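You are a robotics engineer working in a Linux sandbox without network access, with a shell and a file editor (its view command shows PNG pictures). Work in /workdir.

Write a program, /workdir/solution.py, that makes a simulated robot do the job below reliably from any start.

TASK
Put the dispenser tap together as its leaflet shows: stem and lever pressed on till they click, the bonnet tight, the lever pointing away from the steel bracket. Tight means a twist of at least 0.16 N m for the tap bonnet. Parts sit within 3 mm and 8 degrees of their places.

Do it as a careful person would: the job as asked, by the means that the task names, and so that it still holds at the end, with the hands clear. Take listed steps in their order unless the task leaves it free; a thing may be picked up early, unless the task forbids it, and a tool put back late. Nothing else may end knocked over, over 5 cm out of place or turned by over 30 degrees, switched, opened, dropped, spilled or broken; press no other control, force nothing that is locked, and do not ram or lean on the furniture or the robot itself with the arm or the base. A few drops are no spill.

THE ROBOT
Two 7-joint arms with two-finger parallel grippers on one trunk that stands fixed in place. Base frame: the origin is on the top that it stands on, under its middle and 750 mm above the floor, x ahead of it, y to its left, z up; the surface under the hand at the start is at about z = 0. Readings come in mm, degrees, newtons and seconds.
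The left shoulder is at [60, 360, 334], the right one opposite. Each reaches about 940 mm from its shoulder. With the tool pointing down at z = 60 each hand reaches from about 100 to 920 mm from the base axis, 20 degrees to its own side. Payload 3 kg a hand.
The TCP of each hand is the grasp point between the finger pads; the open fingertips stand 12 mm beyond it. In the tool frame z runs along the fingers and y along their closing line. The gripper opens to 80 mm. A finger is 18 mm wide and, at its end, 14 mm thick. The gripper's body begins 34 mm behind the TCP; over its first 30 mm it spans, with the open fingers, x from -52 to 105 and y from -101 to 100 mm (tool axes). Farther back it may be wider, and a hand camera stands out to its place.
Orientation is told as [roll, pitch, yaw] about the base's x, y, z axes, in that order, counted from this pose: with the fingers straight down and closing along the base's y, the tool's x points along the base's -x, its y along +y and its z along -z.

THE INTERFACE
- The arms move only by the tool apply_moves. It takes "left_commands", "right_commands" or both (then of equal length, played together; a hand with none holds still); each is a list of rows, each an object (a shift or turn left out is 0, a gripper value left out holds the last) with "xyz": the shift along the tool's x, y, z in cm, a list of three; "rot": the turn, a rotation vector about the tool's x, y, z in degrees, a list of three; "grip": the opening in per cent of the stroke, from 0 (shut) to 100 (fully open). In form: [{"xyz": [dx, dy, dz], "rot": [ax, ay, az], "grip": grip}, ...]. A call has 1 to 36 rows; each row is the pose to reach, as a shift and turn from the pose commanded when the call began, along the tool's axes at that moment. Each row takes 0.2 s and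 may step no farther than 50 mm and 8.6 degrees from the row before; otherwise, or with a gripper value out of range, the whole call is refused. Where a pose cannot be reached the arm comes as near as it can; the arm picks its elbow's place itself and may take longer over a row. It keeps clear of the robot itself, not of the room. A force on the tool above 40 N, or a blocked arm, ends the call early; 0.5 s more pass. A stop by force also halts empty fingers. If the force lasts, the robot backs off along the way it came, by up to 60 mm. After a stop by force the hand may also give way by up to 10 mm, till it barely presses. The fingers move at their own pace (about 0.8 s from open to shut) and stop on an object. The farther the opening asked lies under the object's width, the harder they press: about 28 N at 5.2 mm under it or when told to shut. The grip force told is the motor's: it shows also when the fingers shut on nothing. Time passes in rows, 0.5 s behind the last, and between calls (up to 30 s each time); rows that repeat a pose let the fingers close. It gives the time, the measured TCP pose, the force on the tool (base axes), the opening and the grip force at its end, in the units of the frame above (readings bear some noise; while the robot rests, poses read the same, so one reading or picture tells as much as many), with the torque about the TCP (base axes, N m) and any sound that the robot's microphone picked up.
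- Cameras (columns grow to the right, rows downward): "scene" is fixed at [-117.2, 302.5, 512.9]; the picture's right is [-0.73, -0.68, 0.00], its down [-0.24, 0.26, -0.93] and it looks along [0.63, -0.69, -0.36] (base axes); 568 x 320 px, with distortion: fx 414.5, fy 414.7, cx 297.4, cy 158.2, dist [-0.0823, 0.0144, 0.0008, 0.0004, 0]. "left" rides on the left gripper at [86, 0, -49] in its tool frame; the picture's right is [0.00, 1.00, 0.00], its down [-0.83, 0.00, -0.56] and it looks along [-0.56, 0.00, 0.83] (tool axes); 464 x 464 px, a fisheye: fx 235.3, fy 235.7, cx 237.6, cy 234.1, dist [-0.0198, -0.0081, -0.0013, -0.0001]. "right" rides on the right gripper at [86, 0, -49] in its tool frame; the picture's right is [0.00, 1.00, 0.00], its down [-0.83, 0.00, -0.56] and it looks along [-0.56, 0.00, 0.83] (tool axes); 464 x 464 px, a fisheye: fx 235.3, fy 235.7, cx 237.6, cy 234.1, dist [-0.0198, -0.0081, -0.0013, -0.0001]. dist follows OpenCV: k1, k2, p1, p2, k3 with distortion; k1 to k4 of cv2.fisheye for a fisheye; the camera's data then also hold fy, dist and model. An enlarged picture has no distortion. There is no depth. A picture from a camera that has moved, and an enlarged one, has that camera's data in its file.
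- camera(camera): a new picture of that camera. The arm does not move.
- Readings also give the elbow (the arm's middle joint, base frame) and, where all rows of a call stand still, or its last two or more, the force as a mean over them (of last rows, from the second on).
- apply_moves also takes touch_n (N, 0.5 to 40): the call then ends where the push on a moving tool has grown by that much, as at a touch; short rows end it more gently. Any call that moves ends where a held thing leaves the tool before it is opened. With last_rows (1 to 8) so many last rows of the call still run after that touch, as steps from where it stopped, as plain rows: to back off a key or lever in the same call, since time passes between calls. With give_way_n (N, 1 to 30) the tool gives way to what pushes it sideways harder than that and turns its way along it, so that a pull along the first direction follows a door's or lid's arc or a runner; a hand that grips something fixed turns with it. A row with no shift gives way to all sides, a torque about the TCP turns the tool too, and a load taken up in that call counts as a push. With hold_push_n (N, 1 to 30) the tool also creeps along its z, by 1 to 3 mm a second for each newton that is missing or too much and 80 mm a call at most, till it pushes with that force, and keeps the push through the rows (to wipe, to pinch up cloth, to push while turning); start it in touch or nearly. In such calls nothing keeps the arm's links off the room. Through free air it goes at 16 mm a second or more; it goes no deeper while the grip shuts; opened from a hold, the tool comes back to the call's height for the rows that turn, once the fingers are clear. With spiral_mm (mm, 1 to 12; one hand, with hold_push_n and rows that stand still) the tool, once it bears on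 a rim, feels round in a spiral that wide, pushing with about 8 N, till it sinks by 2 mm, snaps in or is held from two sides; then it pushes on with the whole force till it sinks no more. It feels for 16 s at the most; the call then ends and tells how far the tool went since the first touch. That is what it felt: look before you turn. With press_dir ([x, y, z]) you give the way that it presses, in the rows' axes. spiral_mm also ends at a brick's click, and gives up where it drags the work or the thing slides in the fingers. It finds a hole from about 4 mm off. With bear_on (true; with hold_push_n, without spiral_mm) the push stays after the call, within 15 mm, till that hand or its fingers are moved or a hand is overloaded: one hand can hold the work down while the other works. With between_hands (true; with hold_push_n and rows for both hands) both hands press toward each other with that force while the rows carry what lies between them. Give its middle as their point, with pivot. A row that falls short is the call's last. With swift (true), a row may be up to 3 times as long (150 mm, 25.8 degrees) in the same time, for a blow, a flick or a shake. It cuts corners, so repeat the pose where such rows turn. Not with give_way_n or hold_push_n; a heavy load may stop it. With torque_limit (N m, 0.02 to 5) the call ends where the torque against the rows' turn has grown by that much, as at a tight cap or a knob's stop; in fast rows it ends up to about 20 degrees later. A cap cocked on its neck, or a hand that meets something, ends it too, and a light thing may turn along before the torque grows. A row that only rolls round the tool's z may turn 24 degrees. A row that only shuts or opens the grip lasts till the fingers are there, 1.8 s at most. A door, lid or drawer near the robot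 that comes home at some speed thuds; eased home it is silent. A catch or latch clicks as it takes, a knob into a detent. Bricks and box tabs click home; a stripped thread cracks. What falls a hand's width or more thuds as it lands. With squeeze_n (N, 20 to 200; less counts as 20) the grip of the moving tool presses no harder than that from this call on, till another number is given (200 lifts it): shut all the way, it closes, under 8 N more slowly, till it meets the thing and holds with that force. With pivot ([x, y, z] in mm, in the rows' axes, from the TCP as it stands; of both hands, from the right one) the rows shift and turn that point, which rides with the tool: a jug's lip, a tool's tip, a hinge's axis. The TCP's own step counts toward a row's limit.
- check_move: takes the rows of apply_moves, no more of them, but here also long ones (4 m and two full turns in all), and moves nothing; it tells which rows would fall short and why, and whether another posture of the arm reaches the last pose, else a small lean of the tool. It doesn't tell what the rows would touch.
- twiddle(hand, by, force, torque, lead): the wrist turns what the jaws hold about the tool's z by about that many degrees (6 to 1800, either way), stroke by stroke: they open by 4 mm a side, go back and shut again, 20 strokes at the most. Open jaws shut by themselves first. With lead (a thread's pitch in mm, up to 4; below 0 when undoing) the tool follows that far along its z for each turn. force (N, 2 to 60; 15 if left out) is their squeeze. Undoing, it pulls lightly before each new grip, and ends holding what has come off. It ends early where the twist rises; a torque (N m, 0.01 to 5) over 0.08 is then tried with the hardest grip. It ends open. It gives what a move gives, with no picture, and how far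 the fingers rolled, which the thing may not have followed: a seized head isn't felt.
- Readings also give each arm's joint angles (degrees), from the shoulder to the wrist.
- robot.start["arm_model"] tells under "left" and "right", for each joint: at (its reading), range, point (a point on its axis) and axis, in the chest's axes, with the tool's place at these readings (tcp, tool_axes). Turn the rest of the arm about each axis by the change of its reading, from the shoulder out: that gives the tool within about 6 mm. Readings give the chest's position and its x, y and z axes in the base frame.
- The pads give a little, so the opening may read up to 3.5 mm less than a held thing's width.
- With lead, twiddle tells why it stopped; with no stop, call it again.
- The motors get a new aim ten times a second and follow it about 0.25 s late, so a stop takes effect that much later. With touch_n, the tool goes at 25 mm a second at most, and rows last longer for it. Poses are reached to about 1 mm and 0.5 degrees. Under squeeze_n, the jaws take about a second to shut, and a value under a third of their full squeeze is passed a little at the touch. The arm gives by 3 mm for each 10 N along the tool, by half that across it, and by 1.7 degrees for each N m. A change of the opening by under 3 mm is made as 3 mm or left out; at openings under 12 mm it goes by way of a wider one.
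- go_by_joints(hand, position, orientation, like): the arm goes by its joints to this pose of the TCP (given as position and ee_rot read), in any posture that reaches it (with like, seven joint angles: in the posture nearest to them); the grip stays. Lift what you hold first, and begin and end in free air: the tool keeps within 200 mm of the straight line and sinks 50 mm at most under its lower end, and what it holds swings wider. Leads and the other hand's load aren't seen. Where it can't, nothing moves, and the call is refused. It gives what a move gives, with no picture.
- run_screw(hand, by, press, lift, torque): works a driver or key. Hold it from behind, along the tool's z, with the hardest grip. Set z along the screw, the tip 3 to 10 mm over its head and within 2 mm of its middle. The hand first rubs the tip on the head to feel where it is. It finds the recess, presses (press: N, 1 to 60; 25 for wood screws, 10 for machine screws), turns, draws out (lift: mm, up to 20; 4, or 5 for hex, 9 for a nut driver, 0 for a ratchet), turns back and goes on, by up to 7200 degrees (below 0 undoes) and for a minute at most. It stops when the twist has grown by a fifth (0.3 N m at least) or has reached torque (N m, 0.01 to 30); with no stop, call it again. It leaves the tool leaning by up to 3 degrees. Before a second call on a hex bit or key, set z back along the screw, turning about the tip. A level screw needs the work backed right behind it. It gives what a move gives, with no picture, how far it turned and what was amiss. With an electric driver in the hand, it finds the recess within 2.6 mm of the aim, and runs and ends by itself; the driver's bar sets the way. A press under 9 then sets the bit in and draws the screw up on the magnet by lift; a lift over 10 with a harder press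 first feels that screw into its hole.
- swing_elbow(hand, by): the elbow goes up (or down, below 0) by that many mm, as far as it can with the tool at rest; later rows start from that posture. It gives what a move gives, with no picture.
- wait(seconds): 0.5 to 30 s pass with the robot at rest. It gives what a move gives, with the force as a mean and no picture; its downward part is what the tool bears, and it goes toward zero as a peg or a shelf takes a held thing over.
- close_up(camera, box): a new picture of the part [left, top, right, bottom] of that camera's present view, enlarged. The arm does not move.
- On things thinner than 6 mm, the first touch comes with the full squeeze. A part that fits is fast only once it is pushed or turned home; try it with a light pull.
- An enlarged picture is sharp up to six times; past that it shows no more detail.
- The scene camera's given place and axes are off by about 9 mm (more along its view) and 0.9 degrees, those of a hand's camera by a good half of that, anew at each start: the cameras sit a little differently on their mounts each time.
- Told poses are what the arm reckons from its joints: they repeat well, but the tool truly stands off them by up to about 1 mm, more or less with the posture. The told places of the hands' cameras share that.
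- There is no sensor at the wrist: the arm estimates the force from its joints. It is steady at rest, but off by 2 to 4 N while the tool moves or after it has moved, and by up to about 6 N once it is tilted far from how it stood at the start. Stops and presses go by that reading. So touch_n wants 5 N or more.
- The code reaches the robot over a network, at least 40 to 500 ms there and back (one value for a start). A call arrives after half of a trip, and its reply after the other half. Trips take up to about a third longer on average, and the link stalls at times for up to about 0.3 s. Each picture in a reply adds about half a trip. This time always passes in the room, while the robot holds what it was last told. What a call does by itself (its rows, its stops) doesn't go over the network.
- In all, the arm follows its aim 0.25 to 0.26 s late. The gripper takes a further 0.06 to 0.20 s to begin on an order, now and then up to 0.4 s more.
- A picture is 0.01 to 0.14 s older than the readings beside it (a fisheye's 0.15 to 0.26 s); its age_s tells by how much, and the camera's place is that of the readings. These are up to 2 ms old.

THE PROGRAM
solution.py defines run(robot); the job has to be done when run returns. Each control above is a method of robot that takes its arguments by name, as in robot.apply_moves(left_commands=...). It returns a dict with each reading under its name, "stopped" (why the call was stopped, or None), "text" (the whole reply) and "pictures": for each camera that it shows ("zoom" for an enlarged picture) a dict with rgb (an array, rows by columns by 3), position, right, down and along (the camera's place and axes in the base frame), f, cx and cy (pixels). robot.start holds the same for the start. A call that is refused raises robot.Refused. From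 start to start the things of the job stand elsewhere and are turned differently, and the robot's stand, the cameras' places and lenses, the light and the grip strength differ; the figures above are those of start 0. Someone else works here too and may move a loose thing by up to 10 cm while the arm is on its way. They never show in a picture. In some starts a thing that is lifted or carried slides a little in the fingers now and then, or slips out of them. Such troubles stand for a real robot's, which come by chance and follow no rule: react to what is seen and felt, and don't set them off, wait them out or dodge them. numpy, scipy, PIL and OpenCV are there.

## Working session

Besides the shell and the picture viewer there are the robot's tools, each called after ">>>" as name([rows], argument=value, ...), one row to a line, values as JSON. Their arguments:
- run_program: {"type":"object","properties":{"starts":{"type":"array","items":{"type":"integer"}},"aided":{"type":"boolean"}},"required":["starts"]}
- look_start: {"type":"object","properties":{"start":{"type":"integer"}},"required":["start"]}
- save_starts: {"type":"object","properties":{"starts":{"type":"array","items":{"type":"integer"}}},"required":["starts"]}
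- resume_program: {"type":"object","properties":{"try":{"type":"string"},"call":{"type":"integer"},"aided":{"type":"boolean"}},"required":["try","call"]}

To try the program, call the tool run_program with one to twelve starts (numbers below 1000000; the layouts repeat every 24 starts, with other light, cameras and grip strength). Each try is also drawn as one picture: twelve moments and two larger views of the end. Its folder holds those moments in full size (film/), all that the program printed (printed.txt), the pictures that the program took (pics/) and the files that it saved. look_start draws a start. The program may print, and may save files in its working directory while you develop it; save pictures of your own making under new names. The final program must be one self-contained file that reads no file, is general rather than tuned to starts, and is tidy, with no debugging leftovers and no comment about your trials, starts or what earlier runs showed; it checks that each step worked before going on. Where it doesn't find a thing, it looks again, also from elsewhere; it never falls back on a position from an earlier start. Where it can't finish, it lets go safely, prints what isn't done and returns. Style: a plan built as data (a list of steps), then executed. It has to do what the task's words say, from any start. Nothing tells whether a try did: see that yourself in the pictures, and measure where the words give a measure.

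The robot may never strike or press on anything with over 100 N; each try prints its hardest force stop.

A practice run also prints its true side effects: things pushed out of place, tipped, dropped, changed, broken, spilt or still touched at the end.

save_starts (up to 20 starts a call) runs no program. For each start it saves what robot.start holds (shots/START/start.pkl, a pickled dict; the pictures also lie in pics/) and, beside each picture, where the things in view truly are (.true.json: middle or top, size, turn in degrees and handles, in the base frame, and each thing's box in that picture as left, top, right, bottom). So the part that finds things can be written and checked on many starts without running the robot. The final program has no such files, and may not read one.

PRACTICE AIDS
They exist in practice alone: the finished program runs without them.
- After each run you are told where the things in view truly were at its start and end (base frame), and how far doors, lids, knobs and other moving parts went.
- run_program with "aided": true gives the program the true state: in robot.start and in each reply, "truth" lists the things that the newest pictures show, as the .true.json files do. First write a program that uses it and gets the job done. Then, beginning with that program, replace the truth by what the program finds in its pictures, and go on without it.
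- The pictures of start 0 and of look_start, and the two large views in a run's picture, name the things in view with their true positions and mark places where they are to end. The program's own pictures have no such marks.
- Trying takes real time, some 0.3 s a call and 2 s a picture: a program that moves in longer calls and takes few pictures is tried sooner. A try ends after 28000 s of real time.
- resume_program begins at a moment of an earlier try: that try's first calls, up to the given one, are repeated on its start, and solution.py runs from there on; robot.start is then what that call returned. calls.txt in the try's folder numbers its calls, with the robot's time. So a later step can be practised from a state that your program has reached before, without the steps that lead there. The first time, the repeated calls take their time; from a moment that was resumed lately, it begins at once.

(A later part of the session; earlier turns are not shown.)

```bash
cd /workdir && cat src/k_hand.py
```

```text
# ---------------------------------------------------------------- looking, picking and placing

LEFT_PARKING = (500, 250, 400)
# Anything may lie on the table, so the hand travels above this.
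CLUTTER = Solid([box((-400, 1400), (-1400, 900), (-200, 28))])
# Where to try for a hole that was missed: along the camera's line of sight, and across it.
HOPS = ((0, 0), (1.5, 0), (-1.5, 0), (3, 0), (-3, 0), (0.8, 1.4), (-0.8, -1.4), (0.8, -1.4), (-0.8, 1.4))
TOUCH, PRESS_HELD, PRESS_ON_TOP = 4.5, 24, 28
THREAD_PITCH, STROKE, TIGHT = 1.5, 120, 0.16


class Worker:
    """The right arm with its camera, its picture of the table and what it holds."""

    def __init__(self, robot):
        self.robot, self.arm, self.world = robot, Arm(robot), World()
        self.eye = Eye(robot, self.arm)
        self.part, self.grip, self.taken_upright, self.reach = None, None, None, None
        self.spoilt, self.doubted, self.clicked, self.maybe_in_tap = [], [], set(), set()
        self.stations, self.tap_sightings, self.chance = itertools.cycle(STATIONS), 0, np.random.default_rng(0)

    # -- getting about

    def planner(self, part):
        return Planner(self.world, part, self.arm.joints, self.spoilt)

    def held(self):
        """The pose of the part in the hand."""
        return self.arm.tool @ inverse(self.grip.tool)

    def check_hold(self):
        part, grip = self.part, self.grip
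        if part is None:
            return
        low, high = (3, 80) if grip.rough else (max(grip.width - 4.5 - (part.soft or 0), 3), grip.width + 2.5)
        if self.arm.squeeze < 1 or not low < self.arm.opening < high:
            self.part = None
            raise Failed(f"the {part.name} is not in the fingers")

    def rise(self):
        """Takes the hand back up the way that it came down."""
        reach, self.reach = self.reach, None
        for _ in range(0 if reach is None else 3):
            left = reach.hover - reach.height_of(self.arm.tool)
            if left > 4:
                self.arm.move(nudged(self.arm.tool, reach.way * left), 6)

    def travel(self, joints, opening=None):
        """Takes the arm to a posture by a way that is clear."""
        self.rise()
        self.check_hold()
        if opening is not None:
            self.arm.open(opening)
        load = np.zeros((0, 3)) if self.part is None else carry(inverse(self.grip.tool), self.part.skin)
        for goal in route(self.world.solids() + [CLUTTER], self.arm.joints, joints, self.arm.opening, load, self.chance):
            start = self.arm.joints
            for posture in np.linspace(start, goal, int(abs(goal - start).max() / 45) + 2)[1:]:
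                self.arm.take_posture(posture)
        self.check_hold()

    def come_over(self, reach):
        """Brings the hand to where the reach begins; a reach that it cannot get to stays spoilt."""
        if reach is None:
            raise Failed("the hand has no room to work there")
        self.spoilt.append(reach.goal)
        self.travel(reach.joints, reach.opening if self.part is None else None)
        self.arm.move(reach.above(reach.hover))
        self.reach = reach
        self.spoilt.pop()

    def let_go(self):
        self.arm.open(max(self.reach.opening, self.arm.opening + 6))
        self.part = None
        self.rise()

    def park_left_hand(self):
        reply = self.robot.wait(seconds=0.5)
        way = tool_axes(*reply["left_ee_rot"])[2] * (LEFT_PARKING[2] - reply["left_position"][2]) / 10
        self.robot.apply_moves(left_commands=[{"xyz": (way * share).tolist()} for share in np.linspace(0.125, 1, 8)])
        reply = self.robot.go_by_joints(hand="left", position=list(LEFT_PARKING), orientation=[0, 0, 0])
        if np.linalg.norm(np.subtract(reply["left_position"], LEFT_PARKING)) > 30:
            raise Failed("the left hand did not get there")

    # -- looking

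    def stand_at(self, station):
        found = postures(aimed(*station))
        found = found[(abs(found[:, 0]) < 90) & (abs(found[:, 2]) < 90)]
        joints = found[abs(link_frames(found)[:, 3, 1, 3] - SHOULDER[1] - 20).argmin()]
        self.travel(joints) if self.world.fixed else self.arm.take_posture(joints)

    def pictures_from(self, station):
        self.stand_at(station)
        return self.eye.wide(), [self.eye.patch(middle, TILE_HALF) for middle in TILES]

    def pads_view(self):
        side = self.arm.opening / 2 + 10
        return self.eye.close(carry(self.arm.tool, box((-9, 9), (-side, side), (-6, 12))), 6)

    def first_survey(self):
        """Finds the tap and, with its help, the true seat of the camera; then all else."""
        pads, pictures = [], []
        for opening in (30, 80):
            self.arm.open(opening)
            pads.append(self.pads_view())
        for station in next(self.stations):
            pictures.append(self.pictures_from(station))
            pads.append(self.pads_view())
        views = pads + [view for wide, tiles in pictures for view in [wide, *tiles]]
        if self.eye.place_by_pads(pads) < 0.35:
            raise Failed("the fingers do not show as they should")
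        for view in views:
            view.set_mount(self.eye.mount)
        stations = [Station(*p) for p in pictures]
        tap, tap_views = find_tap(stations, self.world.read_room(stations))
        self.eye.mount, self.world.tap = calibrate(self.eye.mount, tap, tap_views, pads)
        for view in views:
            view.set_mount(self.eye.mount)
        self.world.read([Station(*p) for p in pictures])

    def seek(self, part):
        """Surveys the table anew, from one set of standpoints after another, till the part's place is known."""
        for _ in STATIONS:
            if part not in self.world.places:
                self.rise()
                self.arm.open(80)
                self.world.read([Station(*self.pictures_from(station)) for station in next(self.stations)])
        if part not in self.world.places:
            self.maybe_in_tap.add(part)
            raise Failed(f"the {part.name} is not to be seen")

    def view_of(self, points, border, but):
        view = self.eye.close(points, border)
        view.blockers += self.world.blockers(but)
        return view

    def look_closely(self, part):
        """Corrects a lying part's pose by a close picture, unless it is hidden; forgets the pose if it is not there."""
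        frame = self.world.places.pop(part)
        middle, points = carry(frame, part.middle), carry(frame, part.skin)
        view = self.view_of(points, 14, part)
        if view.shows(points).mean() > 0.4:
            found, support = locate_closely(part, view, frame, self.world.levels(middle))
            if support < 0.48:
                self.world.missed[part].append(middle)
                raise Failed(f"the {part.name} is not where it was")
            frame = part.unspun(found, frame)
        self.world.places[part] = frame

    def look_at_held(self, lifted=True):
        """Measures how the part sits in the fingers; gives how far that is from what was thought, and the picture.

        If a lifted part cannot be made out, its grip counts as a rough one, so that it is laid down and taken anew.
        """
        part, tool, before = self.part, self.arm.tool, self.held()
        points = carry(before, part.skin)
        if np.linalg.norm(before[:2, 3] - self.world.tap[:2, 3]) < 15 and before[2, 3] < part.brink + 12:
            points = np.vstack([points, carry(self.world.tap, lathe((14, 55), (14, RIM)))])
        view = self.view_of(points, 10, part)
        frame, support = fit_held(part, view, before, self.grip, lifted)
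        seen = support > part.sure - 0.15
        frame = frame if seen else before
        self.grip = self.grip.like(inverse(frame) @ tool)
        view.blockers = [view.blockers[0], (part.shape, frame)]
        if lifted and not seen and self.grip.firm and self.doubted.count(part) < 2:
            self.doubted.append(part)
            self.grip.firm, self.grip.rough = False, True
            return np.inf, view
        return abs(difference(before, frame) / (1, 1, 1, 2, 2, 2)).max(), view

    def tap_in(self, view):
        """The tap's pose as this close picture has it; the mean of all such becomes the pose to go by."""
        world = self.world
        view.blockers += [(part.shape, frame) for part, frame in world.parts()]
        frame, support = fit(TAP, [view], world.tap, springs(1, 1, 0.3, 0.02, 0.02, 0.1), [2.5, 2, 1.3, 1, 0.7, 0.5])
        if support < 0.3:
            return world.tap
        self.tap_sightings += 1
        world.tap = shifted(world.tap, (frame - world.tap)[:3, 3] / (self.tap_sightings + 0.5))
        return frame

    def look_in_tap(self, part):
        """The part's height in the tap, or None if it is not seen to sit straight there from either of two sides."""
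        world, tap, views = self.world, self.world.tap, []
        world.places.pop(part, None)
        self.maybe_in_tap.add(part)
        planner = Planner(world, part, self.arm.joints, [])
        for _ in range(2):
            world.seated[part] = part.landing
            try:
                self.come_over(planner.from_above(max(part.brink, part.landing + part.top) + 4, 50)[1])
                planner.spoilt += [spun(self.reach.goal, by) for by in range(-60, 61, 15)]
                view = self.eye.close(carry(tap, lathe((16, 55), (16, 100), (16 if part.round else 42, 100))), 6)
                view.set_mount(inverse(view.tool) @ tap @ inverse(self.tap_in(view)) @ view.camera)
            finally:
                del world.seated[part]
            view.blockers[1:] = [(BORE, tap)] + [(other.shape, frame) for other, frame in world.parts()]
            views.append(view)
            frame = fit_in_tap(part, views, tap)
            if frame is not None:
                off = difference(part.unspun(spun(tap, 180), frame), frame)
                if max(abs(off[:2])) < 2.5 + part.play / 2 and off[2] < part.landing + 2 + part.play and max(abs(off[3:])) < 6:
                    world.seated[part] = off[2]
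                    return off[2]
        self.maybe_in_tap.discard(part)
        if frame is not None:
            world.places[part] = frame
        return None

    # -- handling the parts

    def pick_up(self, part):
        """Comes down on the part, following it by close pictures, grips it and lifts it."""
        arm, world = self.arm, self.world
        self.seek(part)
        plan = self.planner(part).best_pick(world.places[part])[1]
        if plan is None:
            del world.places[part]
            raise Failed(f"the hand has no room round the {part.name}")
        planned, grip, reach = plan
        world.places[part], goal = planned, reach.goal
        self.come_over(reach)
        for lower in (False, True):
            if lower:
                arm.move(reach.above(22))
            self.look_closely(part)
            middle, change = carry(planned, part.middle), difference(planned, world.places[part])
            shift = carry(world.places[part], part.middle) - middle
            if np.linalg.norm(shift) > 4 or np.linalg.norm(change[3:]) > 9:
                return
            reach.goal = shifted(pivoted(goal, middle, turn(Z * change[5])), shift)
        frame = world.places.pop(part)
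        self.spoilt.append(reach.goal)
        if not arm.approach(reach.goal) and reach.height_of(arm.tool) > 2.5:
            raise Failed(f"a finger met something beside the {part.name}")
        arm.open(0 if part.soft is None else grip.width - part.soft)
        point, closing = carry(frame, grip.point), arm.tool[:3, 1]
        frame = pivoted(frame, point, swing((frame @ grip.tool)[:3, 1], closing))
        frame = shifted(frame, closing * ((arm.tool[:3, 3] - point) @ closing))
        self.part, self.grip, self.taken_upright = part, grip.like(inverse(frame) @ arm.tool), arm.tool[2, :3]
        try:
            self.check_hold()
        except Failed:
            arm.open(reach.opening)
            raise
        self.look_at_held(lifted=False)
        self.rise()
        self.check_hold()
        self.spoilt.pop()

    def lay_down(self, plan):
        """Sets the held part down as planned or, with no plan, in a roomy place as it was taken."""
        part = self.part
        plan = plan or self.planner(part).putting_back(self.grip, self.taken_upright)[1]
        self.come_over(plan)
        self.look_at_held()
        self.arm.move(plan.above(22))
        lowest = carry(plan.goal @ inverse(self.grip.tool), part.skin)[:, 2].min()
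        self.arm.approach(shifted(plan.goal, Z * max(0.5 - lowest, -1)))
        self.check_hold()
        self.world.places[part] = settled(part, self.held())
        self.let_go()

    def bring(self, part):
        """Brings the part over the tap in a grip that lets it go in, laying it down to grip it anew where need be."""
        for _ in range(12):
            if self.part is None:
                self.pick_up(part)
                continue
            planner = self.planner(part)
            cost, reach = planner.fitting(self.grip)
            other_cost, other = NOTHING if cost < FAIR + REGRIP else planner.setting_down(self.grip)
            if reach is None or other_cost < cost:
                self.lay_down(other)
                continue
            self.come_over(reach)
            if self.look_at_held()[0] < 2:
                return
        raise Failed(f"no good grip on the {part.name} came about")

    def feel_in(self, part):
        """Lowers the held part into the tap, trying round about if it comes down beside its hole."""
        arm, world = self.arm, self.world

        def tool_for(height, place):
            return part.unspun(pose(place + height * Z, world.in_tap(0)[:3, :3]), self.held()) @ self.grip.tool

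        lift = (self.reach.goal @ inverse(self.grip.tool))[2, 3] - part.landing
        lift = min(lift + 1.5, part.fall) if lift > 0.5 else 0
        for along, across in HOPS:
            arm.move(tool_for(part.brink + 14, world.tap[:3, 3]), 6)
            arm.move(tool_for(part.brink + 9, world.tap[:3, 3]))
            self.check_hold()
            moved, view = self.look_at_held()
            if moved > 4:
                raise Failed(f"the {part.name} has slid in the fingers")
            sight = unit((self.held()[:3, 3] - view.eye) * (1, 1, 0))
            place = self.tap_in(view)[:3, 3] * (1, 1, 0) + along * sight + across * np.cross(Z, sight)
            arm.approach(tool_for(part.brink + 1.5, place), (0.6, 1))
            arm.sink(self.held()[2, 3] - part.landing - lift, TOUCH, 1.5)
            self.check_hold()
            if self.held()[2, 3] < part.entered:
                return
            arm.move(shifted(arm.tool, Z * (part.brink + 5 - self.held()[2, 3])), 4)
        raise Failed(f"the {part.name} does not go in")

    def press(self, part, force, depth):
        """Pushes down till the part clicks, and a little more; gives the push that was reached."""
        clicks = self.arm.clicks
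        push = self.arm.sink(depth, force, 0.8)
        if self.arm.clicks > clicks:
            self.clicked.add(part)
            self.arm.move(shifted(self.arm.aim, -0.5 * Z))
        self.arm.relax()
        return push

    def put_in(self, part):
        if self.part is None and part in self.maybe_in_tap and self.look_in_tap(part) is not None:
            return
        self.bring(part)
        self.maybe_in_tap.add(part)
        clicks = self.arm.clicks
        self.feel_in(part)
        if self.arm.clicks > clicks:
            self.clicked.add(part)
        elif part.clicks:
            self.press(part, PRESS_HELD, 6)
        else:
            self.arm.relax()
        if part.clicks and part not in self.clicked:
            self.look_at_held()
            if self.held()[2, 3] > part.landing + 3 or angle(self.held()[:3, 2], Z) > 7:
                raise Failed(f"the {part.name} does not go down into its place")
        self.let_go()
        if self.look_in_tap(part) is None:
            raise Failed(f"the {part.name} does not sit in the tap")

    def press_home(self, part):
        """Presses on top of the part with a fingertip, if it has not clicked in the grip."""
        if part in self.clicked:
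            return
        if part not in self.world.seated:
            self.put_in(part)
            return self.press_home(part)
        top = part.landing + part.top
        reach = self.planner(part).from_above(top, 0, 7.5)[1]
        self.come_over(reach)
        self.arm.open(0)
        self.arm.approach(reach.above(4))
        push = self.press(part, PRESS_ON_TOP, 9)
        height = self.look_in_tap(part)
        if height is None or part not in self.clicked and (push < PRESS_ON_TOP or height > part.seat + 1):
            raise Failed(f"the {part.name} did not click")

    def roll(self, degrees, lead, **options):
        """Rolls the hand about its axis, following a thread of that pitch; gives how far it got."""
        start = self.arm.tool
        goal = spun(shifted(self.arm.aim, -Z * lead * degrees / 360), degrees)
        self.arm.move(goal, turn_step=12 if lead else 20, **options)
        return -difference(start, self.arm.tool)[5]

    def twist(self):
        """Turns on in small steps; gives the mean twist that the fingers bear."""
        twists = []
        for _ in range(8):
            self.roll(3, 0)
            twists.append(self.arm.torque[2])
        return np.mean(twists[2:])

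    def screw_down(self, part):
        """Turns the part, stroke by stroke, till twice in a row the fingers slip on it at a twist that counts as tight."""
        arm, world = self.arm, self.world
        if part not in world.seated:
            self.put_in(part)
        height = world.seated[part]
        self.come_over(self.planner(part).turning(height + 3, 46, STROKE)[1])
        start = self.reach.goal
        arm.move(self.reach.above(20))
        if not arm.approach(start):
            raise Failed(f"a finger met something beside the {part.name}")
        stiff = 0
        for _ in range(24):
            arm.open(0)
            if abs(arm.opening - 35.5) > 2.5:
                arm.open(self.reach.opening)
                raise Failed(f"the {part.name} is not in the fingers")
            began, turned, twist = arm.tool[:3, 3], 0, 0
            while turned < STROKE - 30 and twist < TIGHT + 0.02:
                turned += max(self.roll(STROKE - 20 - turned, THREAD_PITCH, torque_limit=0.2), 5)
                if arm.stopped or height < part.seat + 0.5:
                    twist, turned = self.twist(), turned + 24
            height = max(height - turned * THREAD_PITCH / 360, part.seat)
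            start = pose((*(began + arm.tool[:3, 3])[:2] / 2, height + 15), start[:3, :3])
            arm.open(self.reach.opening)
            stiff = stiff + 1 if twist > TIGHT + 0.02 else 0
            if stiff == 2:
                height = self.look_in_tap(part)
                if height is None or height > part.seat + 1.1:
                    raise Failed(f"the {part.name} is stiff but not down")
                return
            arm.move(start, turn_step=20)
        self.look_in_tap(part)
        raise Failed(f"the {part.name} does not get tight")

    def withdraw(self):
        """Lays down what is still held and takes the hand up and away."""
        if self.part is not None:
            self.lay_down(None)
        self.stand_at(STATIONS[0][0])
```

```bash
cd /workdir && cat src/j_plan.py
```

```text
# ---------------------------------------------------------------- planning grips and ways

HOVER, TRAVEL_GAP, TAP_LEVEL = 45.0, 18.0, 45.0
# Costs: of setting a part down to grip it anew, of a plan that is good enough to look no further, and of a rough grip.
REGRIP, FAIR, ROUGH = 8.0, 14.0, 34.0
NOTHING = (np.inf, None)


def first(pair):
    return pair[0]


def cheapest(options, price, slack=0.0):
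    """The best, give or take the slack, of rising (least cost, option) pairs; price gives the further cost and outcome."""
    best = NOTHING
    for least, option in options:
        if least + slack >= best[0]:
            break
        further, result = price(option)
        if least + further < best[0]:
            best = (least + further, result)
    return best


def joint_cost(path, near=None):
    """For each posture, a cost for being near a joint's limit, and far from the other posture."""
    ease = np.minimum(np.minimum(joint_room(path), 171 - path[:, 3]), 20)
    change = 0 if near is None else np.maximum(abs(path - near).max(1) - 60, 0) / 60
    return np.where(ease > 3.5, 25 / np.maximum(ease, 1) - 1.25, np.inf) + change


def room_cost(solids, path):
    room = np.minimum(links_gaps(solids, path).min(0), 25)
    return np.where(room > 0, 30 / (np.maximum(room, 0) + 5) - 1, np.inf)


def posture_for(solids, tools, near):
    """The cost of the handiest posture from which the arm can follow the tool poses, and that posture."""
    found = postures(tools[-1], 5)
    found = found[joint_cost(found) < np.inf]
    if not len(found):
        return NOTHING
    costs = joint_cost(found, near) + room_cost(solids, found)

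    def price(index):
        path = np.vstack([found[index], *follow(found[index], tools[-2::-1])])
        strain = joint_cost(path) + room_cost(solids, path)
        return strain.max() - strain[0] + max(abs(np.diff(path, axis=0)).max(initial=0) - 8, 0), path[-1]

    return cheapest([(costs[i], i) for i in np.argsort(costs)[:18:3]], price, 0.7)


class Reach:
    """A way for the hand to come down to a pose: against which direction, from which height and posture, how far open.

    lean is a turn that the hand starts with and gives up as it comes down.
    """

    def __init__(self, goal, up, hover, joints, opening, lean=np.zeros(3)):
        self.goal, self.up, self.hover, self.joints, self.opening = goal, up, hover, joints, opening
        self.way = np.r_[up, lean / hover]

    def above(self, height):
        return nudged(self.goal, self.way * height)

    def height_of(self, tool):
        return (tool - self.goal)[:3, 3] @ self.up


def descent(tool, up, heights):
    return [shifted(tool, up * height) for height in heights]


def way_in(solids, tool, ups, hover, width, passing, give):
    """The cost, goal, direction and opening for bringing the hand to the pose, short by up to give where it must be.

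    width is the opening on the part, passing the least that gets past it.
    """
    for play in (10, 5):
        opening = min(passing + play, 80)
        closing = np.linspace(width, opening, int((opening - width) / 24) + 2)
        lifts = np.linspace(0, give, 13)
        lifts = lifts[HAND_CORNERS.gaps(solids, descent(tool, ups[0], lifts), opening, 1) >= SLIT]
        goals = (shifted(tool, ups[0] * lift) for lift in lifts)
        goal = next((g for g in goals if FINE_HAND.gaps(solids, [g], closing, 1).min() >= SLIT), None)
        if goal is None or opening < passing + 4:
            continue
        rooms = [FINE_HAND.gaps(solids, descent(goal, up, hover * np.array([0.1, 0.22, 0.4, 0.65, 1])), opening, 4) for up in ups]
        room, up = max(((r.min() + r[-1] / 4 - 1, up) for r, up in zip(rooms, ups) if r.min() >= SLIT), key=first, default=(-9, None))
        if room > (2 if play > 5 else -9):
            return (10 - play) / 3 + 1.5 * (4 - room) + 2 * (goal - tool)[2, 3] / give, (goal, up, opening)
    return NOTHING


def spins(part, frame):
    """The poses that are the same to a part."""
    if not part.round:
        return frame[None]
    sides = [frame, frame @ pose(Z * 12, DOWN)] if part is SPRING else [frame]
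    upright = abs(frame[2, 2]) > 0.995
    return np.array([spun(side, yaw_of(side[0 if upright else 2, :3]) + by)
                     for side in sides for by in np.arange(0, 360, 7.5 if upright else 15)])


def nearest_rest(part, frame):
    """The rank of the rest that is nearest to a part's pose, and the turn into it."""
    ups = [(rank, same[:3, :3] @ up) for rank, up in enumerate(part.rests) for same in spins(part, frame)]
    rank, up = max(ups, key=lambda pair: pair[1][2])
    return rank, swing(up, Z)


def settled(part, frame):
    """The pose into which a part drops when it is let go just over the table."""
    return part.lying(nearest_rest(part, frame)[1] @ frame[:3, :3], carry(frame, part.middle) * (1, 1, 0))


def holds(frames, grip):
    """Those of a lying part's poses in which the grip comes from above, and a cost for the hand's slant in each."""
    rises = np.clip(frames[:, 2, :3] @ grip.tool[:3, :3], -1, 1)
    lean, skew = np.degrees(np.arccos(-rises[:, 2])), np.degrees(np.arcsin(abs(rises[:, 1])))
    fit_ = (lean < 62) & (skew < 42)
    return frames[fit_], (lean / 20 + skew / 8)[fit_]


def free_places(solids, tap, near):
    """A few places on the bare table with room round them for the fingers and the hand, each with a cost."""
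    places = box(np.arange(220, 521, 15), tap[1, 3] + np.arange(-270, 166, 15), [0])
    low, high = (gap(solids, places[:, None] + height * Z, enough=room) for height, room in ((10, 70), (55, 125)))
    costs = (-low / 8 - high / 10 + np.maximum(340 - np.linalg.norm((places - SHOULDER)[:, :2], axis=1), 0) / 20
             + np.linalg.norm(places - near, axis=1) / 200)
    found = []
    for index in np.argsort(costs):
        if low[index] > 36 and len(found) < 6 and all(np.linalg.norm(places[index] - p) > 55 for _, p in found):
            found.append((costs[index], places[index]))
    return [(cost - found[0][0], place) for cost, place in found]


def roomy(solids, options):
    """Of (cost, tool pose, opening, option) rows, the costs and options that leave the hand room, the cheapest first."""
    options = sorted(options, key=first)
    for start in range(0, len(options), 200):
        some = options[start:start + 200]
        for hand in (HAND_CORNERS, COARSE_HAND):
            if some:
                _, tools, openings, _ = zip(*some)
                some = list(itertools.compress(some, hand.gaps(solids, tools, openings, 1) >= SLIT))
        yield from ((cost, option) for cost, _, _, option in some)


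def pinched(local, more=0.0, deeper=0.0):
    """For each row of points in the tool's frame, how far either way those reach that lie between pads so much larger."""
    x, y, z = np.moveaxis(local, -1, 0)
    between_pads = np.maximum(np.maximum(abs(x) - 8.7, z - deeper - 11.8), (abs(x) + z - deeper - 18.2) * 0.7) < more
    return np.array([np.where(between_pads, side * y, -40).max(1) for side in (-1, 1)])


def rough_grips(solids, part, frame):
    """Ways to take a cramped part anyhow, found by drawing hand poses ever closer round the best so far.

    A draw is the hand's yaw, skew and pitch and the place of its pads; one finger may sweep the part along.
    The part must not grow wider toward the pads' edges, or it would squirt out.
    """
    points, middle = carry(frame, part.skin), carry(frame, part.middle)
    sweep_cost = 0.8 if points[:, 2].min() > 1.5 or middle[2] > 13 else 0.15 if part.round else 0.4

    def rate(draws):
        yaws = about(2, np.radians(draws[:, 0]))
        tools = np.tile(np.eye(4), (len(draws), 1, 1))
        tools[:, :3, :3] = yaws @ about(0, np.radians(draws[:, 1])) @ about(1, np.radians(draws[:, 2])) @ DOWN
        tools[:, :3, 3] = middle + (yaws @ draws[:, 3:, None])[..., 0] - 7 * tools[:, :3, 2]
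        local = (points - tools[:, None, :3, 3]) @ tools[:, :3, :3]
        inner, sides, outer = (pinched(local, more) for more in (-2.5, 0, 2))
        width, sweep = sides.sum(0), (sides[1] - sides[0]) / 2
        opening = 2 * pinched(local, 3, 30).max(0) + 5.5
        room = np.minimum(*(COARSE_HAND.gaps(solids, tools, o, 3) for o in (np.minimum(opening, 80), np.maximum(width, 0))))
        jam = gap(solids, points[::4] + 2 * Z - (sweep[:, None] * tools[:, :3, 1] * (1, 1, 0))[:, None], enough=0)
        taper = (np.minimum(outer - inner, 6) + (outer - inner) / 10).sum(0)
        cost = (5 * taper + np.maximum(5 - width, 0) + abs(sweep) * sweep_cost - jam + abs(draws[:, 1:4]) @ (0.3, 0.05, 0.2)
                + (3 - room) + 8 * np.maximum(SLIT + 0.7 - room, 0) + 15 * np.maximum(opening - 81, 0))
        return cost, tools, width, sweep

    chance, found = np.random.default_rng(0), []
    for yaw, pitch in itertools.product(range(0, 360, 30), (-30, 30)):
        best = np.array([yaw, 0, pitch, 0, 0, 0]) + chance.normal(size=(80, 6)) * (12, 4, 16, 5, 10, 3)
        for _ in range(16):
            draws = np.vstack([best[:10], chance.multivariate_normal(best.mean(0), 2 * np.cov(best.T) + 0.05 * np.eye(6), 70)])
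            cost, tools, widths, sweeps = rate(draws)
            best, index = draws[np.argsort(cost)[:14]], cost.argmin()
        tool = tools[index]
        point = carry(inverse(frame) @ tool, (0, sweeps[index], 7))
        found.append((cost[index], (Grip(point, inverse(frame) @ tool, max(widths[index], 5), give=1.5, rough=True), tool)))
    return sorted((option for option in found if option[0] < 60), key=first)


class Planner:
    """Plans how to get one part into the tap. Each plan is a cost and an outcome; spoilt tool poses cost more."""

    def __init__(self, world, part, near, spoilt):
        self.world, self.part, self.near, self.spoilt = world, part, near, spoilt
        self.solids = world.solids(but=part)
        self.fitting, self.setting_down = map(functools.cache, (self.fitting, self.setting_down))
        self.places = free_places(self.solids[1:], world.tap, tool_at(near)[:3, 3])
        self.rests = [(cost + 3 * rank, frame, self.going_on(frame, rank)) for cost, place in self.places
                      for rank, up in enumerate(part.rests) for frame in part.resting(up, range(0, 360, 30), place)]

    def reach(self, tool, ups, hover, width, passing, give):
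        cost, way = way_in(self.solids, tool, ups, hover, width, passing, give)
        if way is None:
            return NOTHING
        goal, up, opening = way
        hover = max(hover - (goal - tool)[2, 3], 20)
        strain, joints = posture_for(self.solids, descent(goal, up, np.linspace(hover, 0, 4)), self.near)
        alike = [np.linalg.norm(difference(goal, other) / (12, 12, 12, 25, 25, 25)) < 1 for other in self.spoilt]
        return cost + strain + 8 * sum(alike), Reach(goal, up, hover, joints, opening)

    def on_table(self, frame, grip, tool, give):
        """The reach for a lying part: from straight above or along the fingers, if possible with the part in sight."""
        ups = [unit(Z - tool[:3, 1] * tool[2, 1]), -tool[:3, 2]]
        ups = [Z] if frame[2, 3] > TAP_LEVEL else ups if angle(*ups) > 8 else ups[:1]
        local = carry_each(np.array([inverse(t) @ frame for up in ups for t in descent(tool, up, range(0, 25, 4))]), self.part.skin)
        passing = 2 * abs(local[(abs(local[..., 0]) < 11) & (local[..., 2] < 13.5), 1]).max(initial=0)
        eye, points = carry(shifted(tool, 30 * ups[0]), MOUNT[:3, 3]), carry(frame, self.part.skin[::8])
        hidden = np.any([solid.shape.hides(eye, points) for solid in self.solids[1:]], axis=0) * (frame[2, 3] < TAP_LEVEL)
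        return shifted_cost(self.reach(tool, ups, HOVER, grip.width, max(passing, grip.width), give), 8 * hidden.mean())

    def at_tap(self, tools, hover, width, give):
        """The reach for the handiest of some tool poses over the tap."""
        costs = [joint_cost(postures(tool, 8), self.near).min(initial=np.inf) for tool in tools]
        return cheapest([(costs[i], i) for i in np.argsort(costs)],
                        lambda i: shifted_cost(self.reach(tools[i], [Z], hover, width, width, give), -costs[i]), 3)

    def fitting(self, grip):
        """The reach that puts the part, held in that grip, into the tap."""
        part = self.part
        tools = [tool for tool in spins(part, self.world.in_tap(part.landing))[::2] @ grip.tool
                 if angle(tool[:3, 2], -Z) < 100 and abs(tool[2, 1]) < 0.7]
        if not grip.firm or not tools:
            return NOTHING
        low_camera = max(45 - carry(tools[0], MOUNT[:3, 3])[2] + tools[0][2, 3], 0) / 10
        return shifted_cost(self.at_tap(tools, part.brink + 20 - part.landing, grip.width, max(part.fall, 0.1)), low_camera)

    def from_above(self, height, width, aside=0):
        """The reach that has the lowest edge of the fingertips at that height, aside of the tap's axis."""
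        down = pose(self.world.in_tap(height)[:3, 3], DOWN)
        tools = [spun(down, yaw) @ pose(axes=turn(pitch * Y)) @ pose((6.5 * np.sign(pitch), aside, -12))
                 for yaw in range(0, 360, 30) for pitch in (0, -14, 14)]
        return self.at_tap(tools, 20, width, 0.1)

    def turning(self, height, width, stroke):
        """The reach that has the fingers round the tap's axis, the wrist wound back so that it can roll by the stroke."""
        def leaned(joints, yaw):
            reach = Reach(tool_at(joints), Z, HOVER, None, width, 10 * heading(yaw))
            path = follow(joints, [reach.above(height) for height in np.linspace(0, HOVER, 4)[1:]])
            reach.joints = path[-1]
            return (joint_cost(path) + room_cost(self.solids, path)).max(), reach

        def price(joints):
            tools = [spun(tool_at(joints), by) for by in np.linspace(0, stroke, 11)]
            if FINE_HAND.gaps(self.solids, tools, width, 1).min() < SLIT:
                return NOTHING
            return min((leaned(joints, yaw) for yaw in range(0, 360, 60)), key=first)

        starts = postures(pose(self.world.in_tap(height + 12)[:3, 3], DOWN), 3)
        starts[:, 6] = JOINT_RANGE[6].mean() - stroke / 3
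        costs = joint_cost(starts, self.near) + room_cost(self.solids, starts)
        return cheapest([(costs[i], starts[i]) for i in np.argsort(costs)[:30:2]], price)

    def going_on(self, frame, rank):
        """A function that gives the cost of going on from a pose of rest."""
        return functools.cache(lambda: min(self.pick(frame, self.fitting, FAIR)[0], 30 + 10 * rank))

    def laying(self, grip, rests, give):
        """The reach for the best of some (cost, pose, cost of going on) in which to lay the part down."""
        def price(option):
            frame, onward = option
            cost, reach = self.on_table(frame, grip, frame @ grip.tool, give)
            return NOTHING if cost == np.inf else (cost + onward(), reach)

        options = [(REGRIP + cost, shifted(frame @ grip.tool, give * Z), grip.width + 5, (frame, onward))
                   for cost, frame, onward in rests]
        return cheapest(itertools.islice(roomy(self.solids, options), 80), price, FAIR)

    def setting_down(self, grip):
        """Lays the part down for a new grip: in a pose of rest or, to roll it over, with the hand pitched far."""
        if grip.rough:
            return NOTHING
        if not grip.firm:
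            return min((self.putting_back(grip, -leaning(pitch)) for pitch in (-32, 45)), key=first)
        return self.laying(grip, [(cost + slant, same, onward) for cost, frame, onward in self.rests
                                  for same, slant in zip(*holds(spins(self.part, frame)[::2], grip))], 3)

    def putting_back(self, grip, up):
        """Lays the part down with that direction of the tool upward, however it then topples."""
        axes = swing(grip.tool[:3, :3] @ up, Z)
        rank, fall = nearest_rest(self.part, pose(axes=axes))
        frames = [(cost + np.linalg.norm(turn_of(fall)) / 2, self.part.lying(turn(yaw * Z) @ axes, place))
                  for cost, place in self.places for yaw in range(0, 360, 20)]
        return self.laying(grip, [(cost, frame, self.going_on(settled(self.part, frame), rank)) for cost, frame in frames], 10)

    def pick(self, frame, onward, limit=np.inf):
        """The part's pose, the grip and the reach for picking it up; onward plans the grip's use."""
        frames, options, known = spins(self.part, frame), [], {}
        for grip in (grip for grip in self.part.grips if grip.firm or onward != self.fitting):
            for (same, slant), twist in itertools.product(zip(*holds(frames, grip)), grip.twists):
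                cost = grip.cost + slant + abs(twist) / 6
                if cost < limit:
                    tool = pivoted(same @ grip.tool, carry(same, grip.point), about(2, np.radians(twist)))
                    options.append((cost, shifted(tool, grip.give * Z), grip.width + 5, (same, grip, tool)))

        def price(option):
            same, grip, tool = option
            cost, reach = NOTHING if known.get(grip) == np.inf else self.on_table(same, grip, tool, grip.give)
            if cost < np.inf:
                known[grip] = onward(grip)[0]
            return cost + known.get(grip, 0), (same, grip, reach)

        return cheapest(roomy(self.solids, options), price, 4 if onward == self.fitting else FAIR + REGRIP)

    def grab(self, frame):
        """The same for a rough grip."""
        def price(option):
            grip, tool = option
            cost, reach = self.on_table(frame, grip, tool, grip.give)
            return ROUGH + cost, (frame, grip, reach)

        return cheapest(rough_grips(self.solids, self.part, frame), price, ROUGH + 4)

    def best_pick(self, frame):
        best = self.pick(frame, self.fitting)
        if best[0] > FAIR + REGRIP:
            best = min(best, self.pick(frame, self.setting_down), key=first)
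        cramped = all(np.linalg.norm((carry(frame, self.part.middle) - place)[:2]) > 40 for _, place in self.places)
        return best if best[0] < (ROUGH + 4 if cramped else np.inf) else min(best, self.grab(frame), key=first)


def shifted_cost(plan, by):
    return plan[0] + by, plan[1]


def route(solids, start, goal, opening, load, chance):
    """Postures that lead from one to the other while the arm, and the points of its load, keep clear.

    Toward an end that is close to a solid, less room is asked from that solid.
    """
    def gaps(path):
        tools, least = tool_at(path), links_gaps(solids, path) + 10
        points = np.concatenate([COARSE_HAND.at(tools, opening), carry_each(tools, load)], axis=1)
        least[:-1] = np.minimum(least[:-1], gap_to_each(solids, points, np.r_[COARSE_HAND.room, np.zeros(len(load))], TRAVEL_GAP))
        return least

    def farthest(a, b):
        """The last posture on the way from a to b up to which all is clear."""
        path = np.linspace(a, b, int(abs(b - a).max() / 2) + 2)
        apart = np.linalg.norm(tool_at(path)[:, None, :3, 3] - tool_at(ends)[:, :3, 3], axis=2)
        grown = np.maximum(abs(path[:, None] - ends).max(2) / 4, apart / 10)
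        needed = np.minimum((slack[:, None] + grown).min(2), TRAVEL_GAP)
        for k in range(1, len(path), 8):
            blocked = np.flatnonzero((gaps(path[k:k + 8]) < needed[:, k:k + 8]).any(0))
            if len(blocked):
                return path[k + blocked[0] - 1]
        return b

    def grow(tree, target):
        way = min(tree, key=lambda way: np.linalg.norm((way[-1] - target) * (1, 1, 1, 1, 0.6, 0.6, 0.4)))
        reached = farthest(way[-1], target)
        if reached is not target:
            reached = way[-1] + 0.8 * (reached - way[-1])
        tree.append(way + [reached])
        return tree[-1]

    ends = np.array([start, goal])
    slack = np.minimum(gaps(ends) - 1.5, 8)
    trees = [[start]], [[goal]]
    ways = [start], grow(trees[1], start)
    for count in range(1500):
        if ways[0][-1] is ways[1][-1]:
            way, steps = ways[0] + ways[1][-2::-1], [start]
            while steps[-1] is not goal:
                after = next(i for i, posture in enumerate(way) if posture is steps[-1]) + 1
                steps.append(next((p for p in way[:after:-1] if farthest(steps[-1], p) is p), way[after]))
            return steps[1:]
        side = count % 2
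        via = ends[side] + chance.uniform() ** 2 * (ends[1 - side] - ends[side]) + chance.normal(0, min(10 + count / 6, 60), 7)
        if count % 4 < 2:
            via = trees[side][chance.integers(len(trees[side]))][-1]
            via, = follow(via, [shifted(tool_at(via), chance.normal((-25, 25, 50), 45))])
        way = grow(trees[side], np.clip(via, JOINT_RANGE[:, 0] + 6, JOINT_RANGE[:, 1] - 6))
        ways = (way, grow(trees[1 - side], way[-1]))[::1 - 2 * side]
    raise Failed("there is no clear way for the arm")
```

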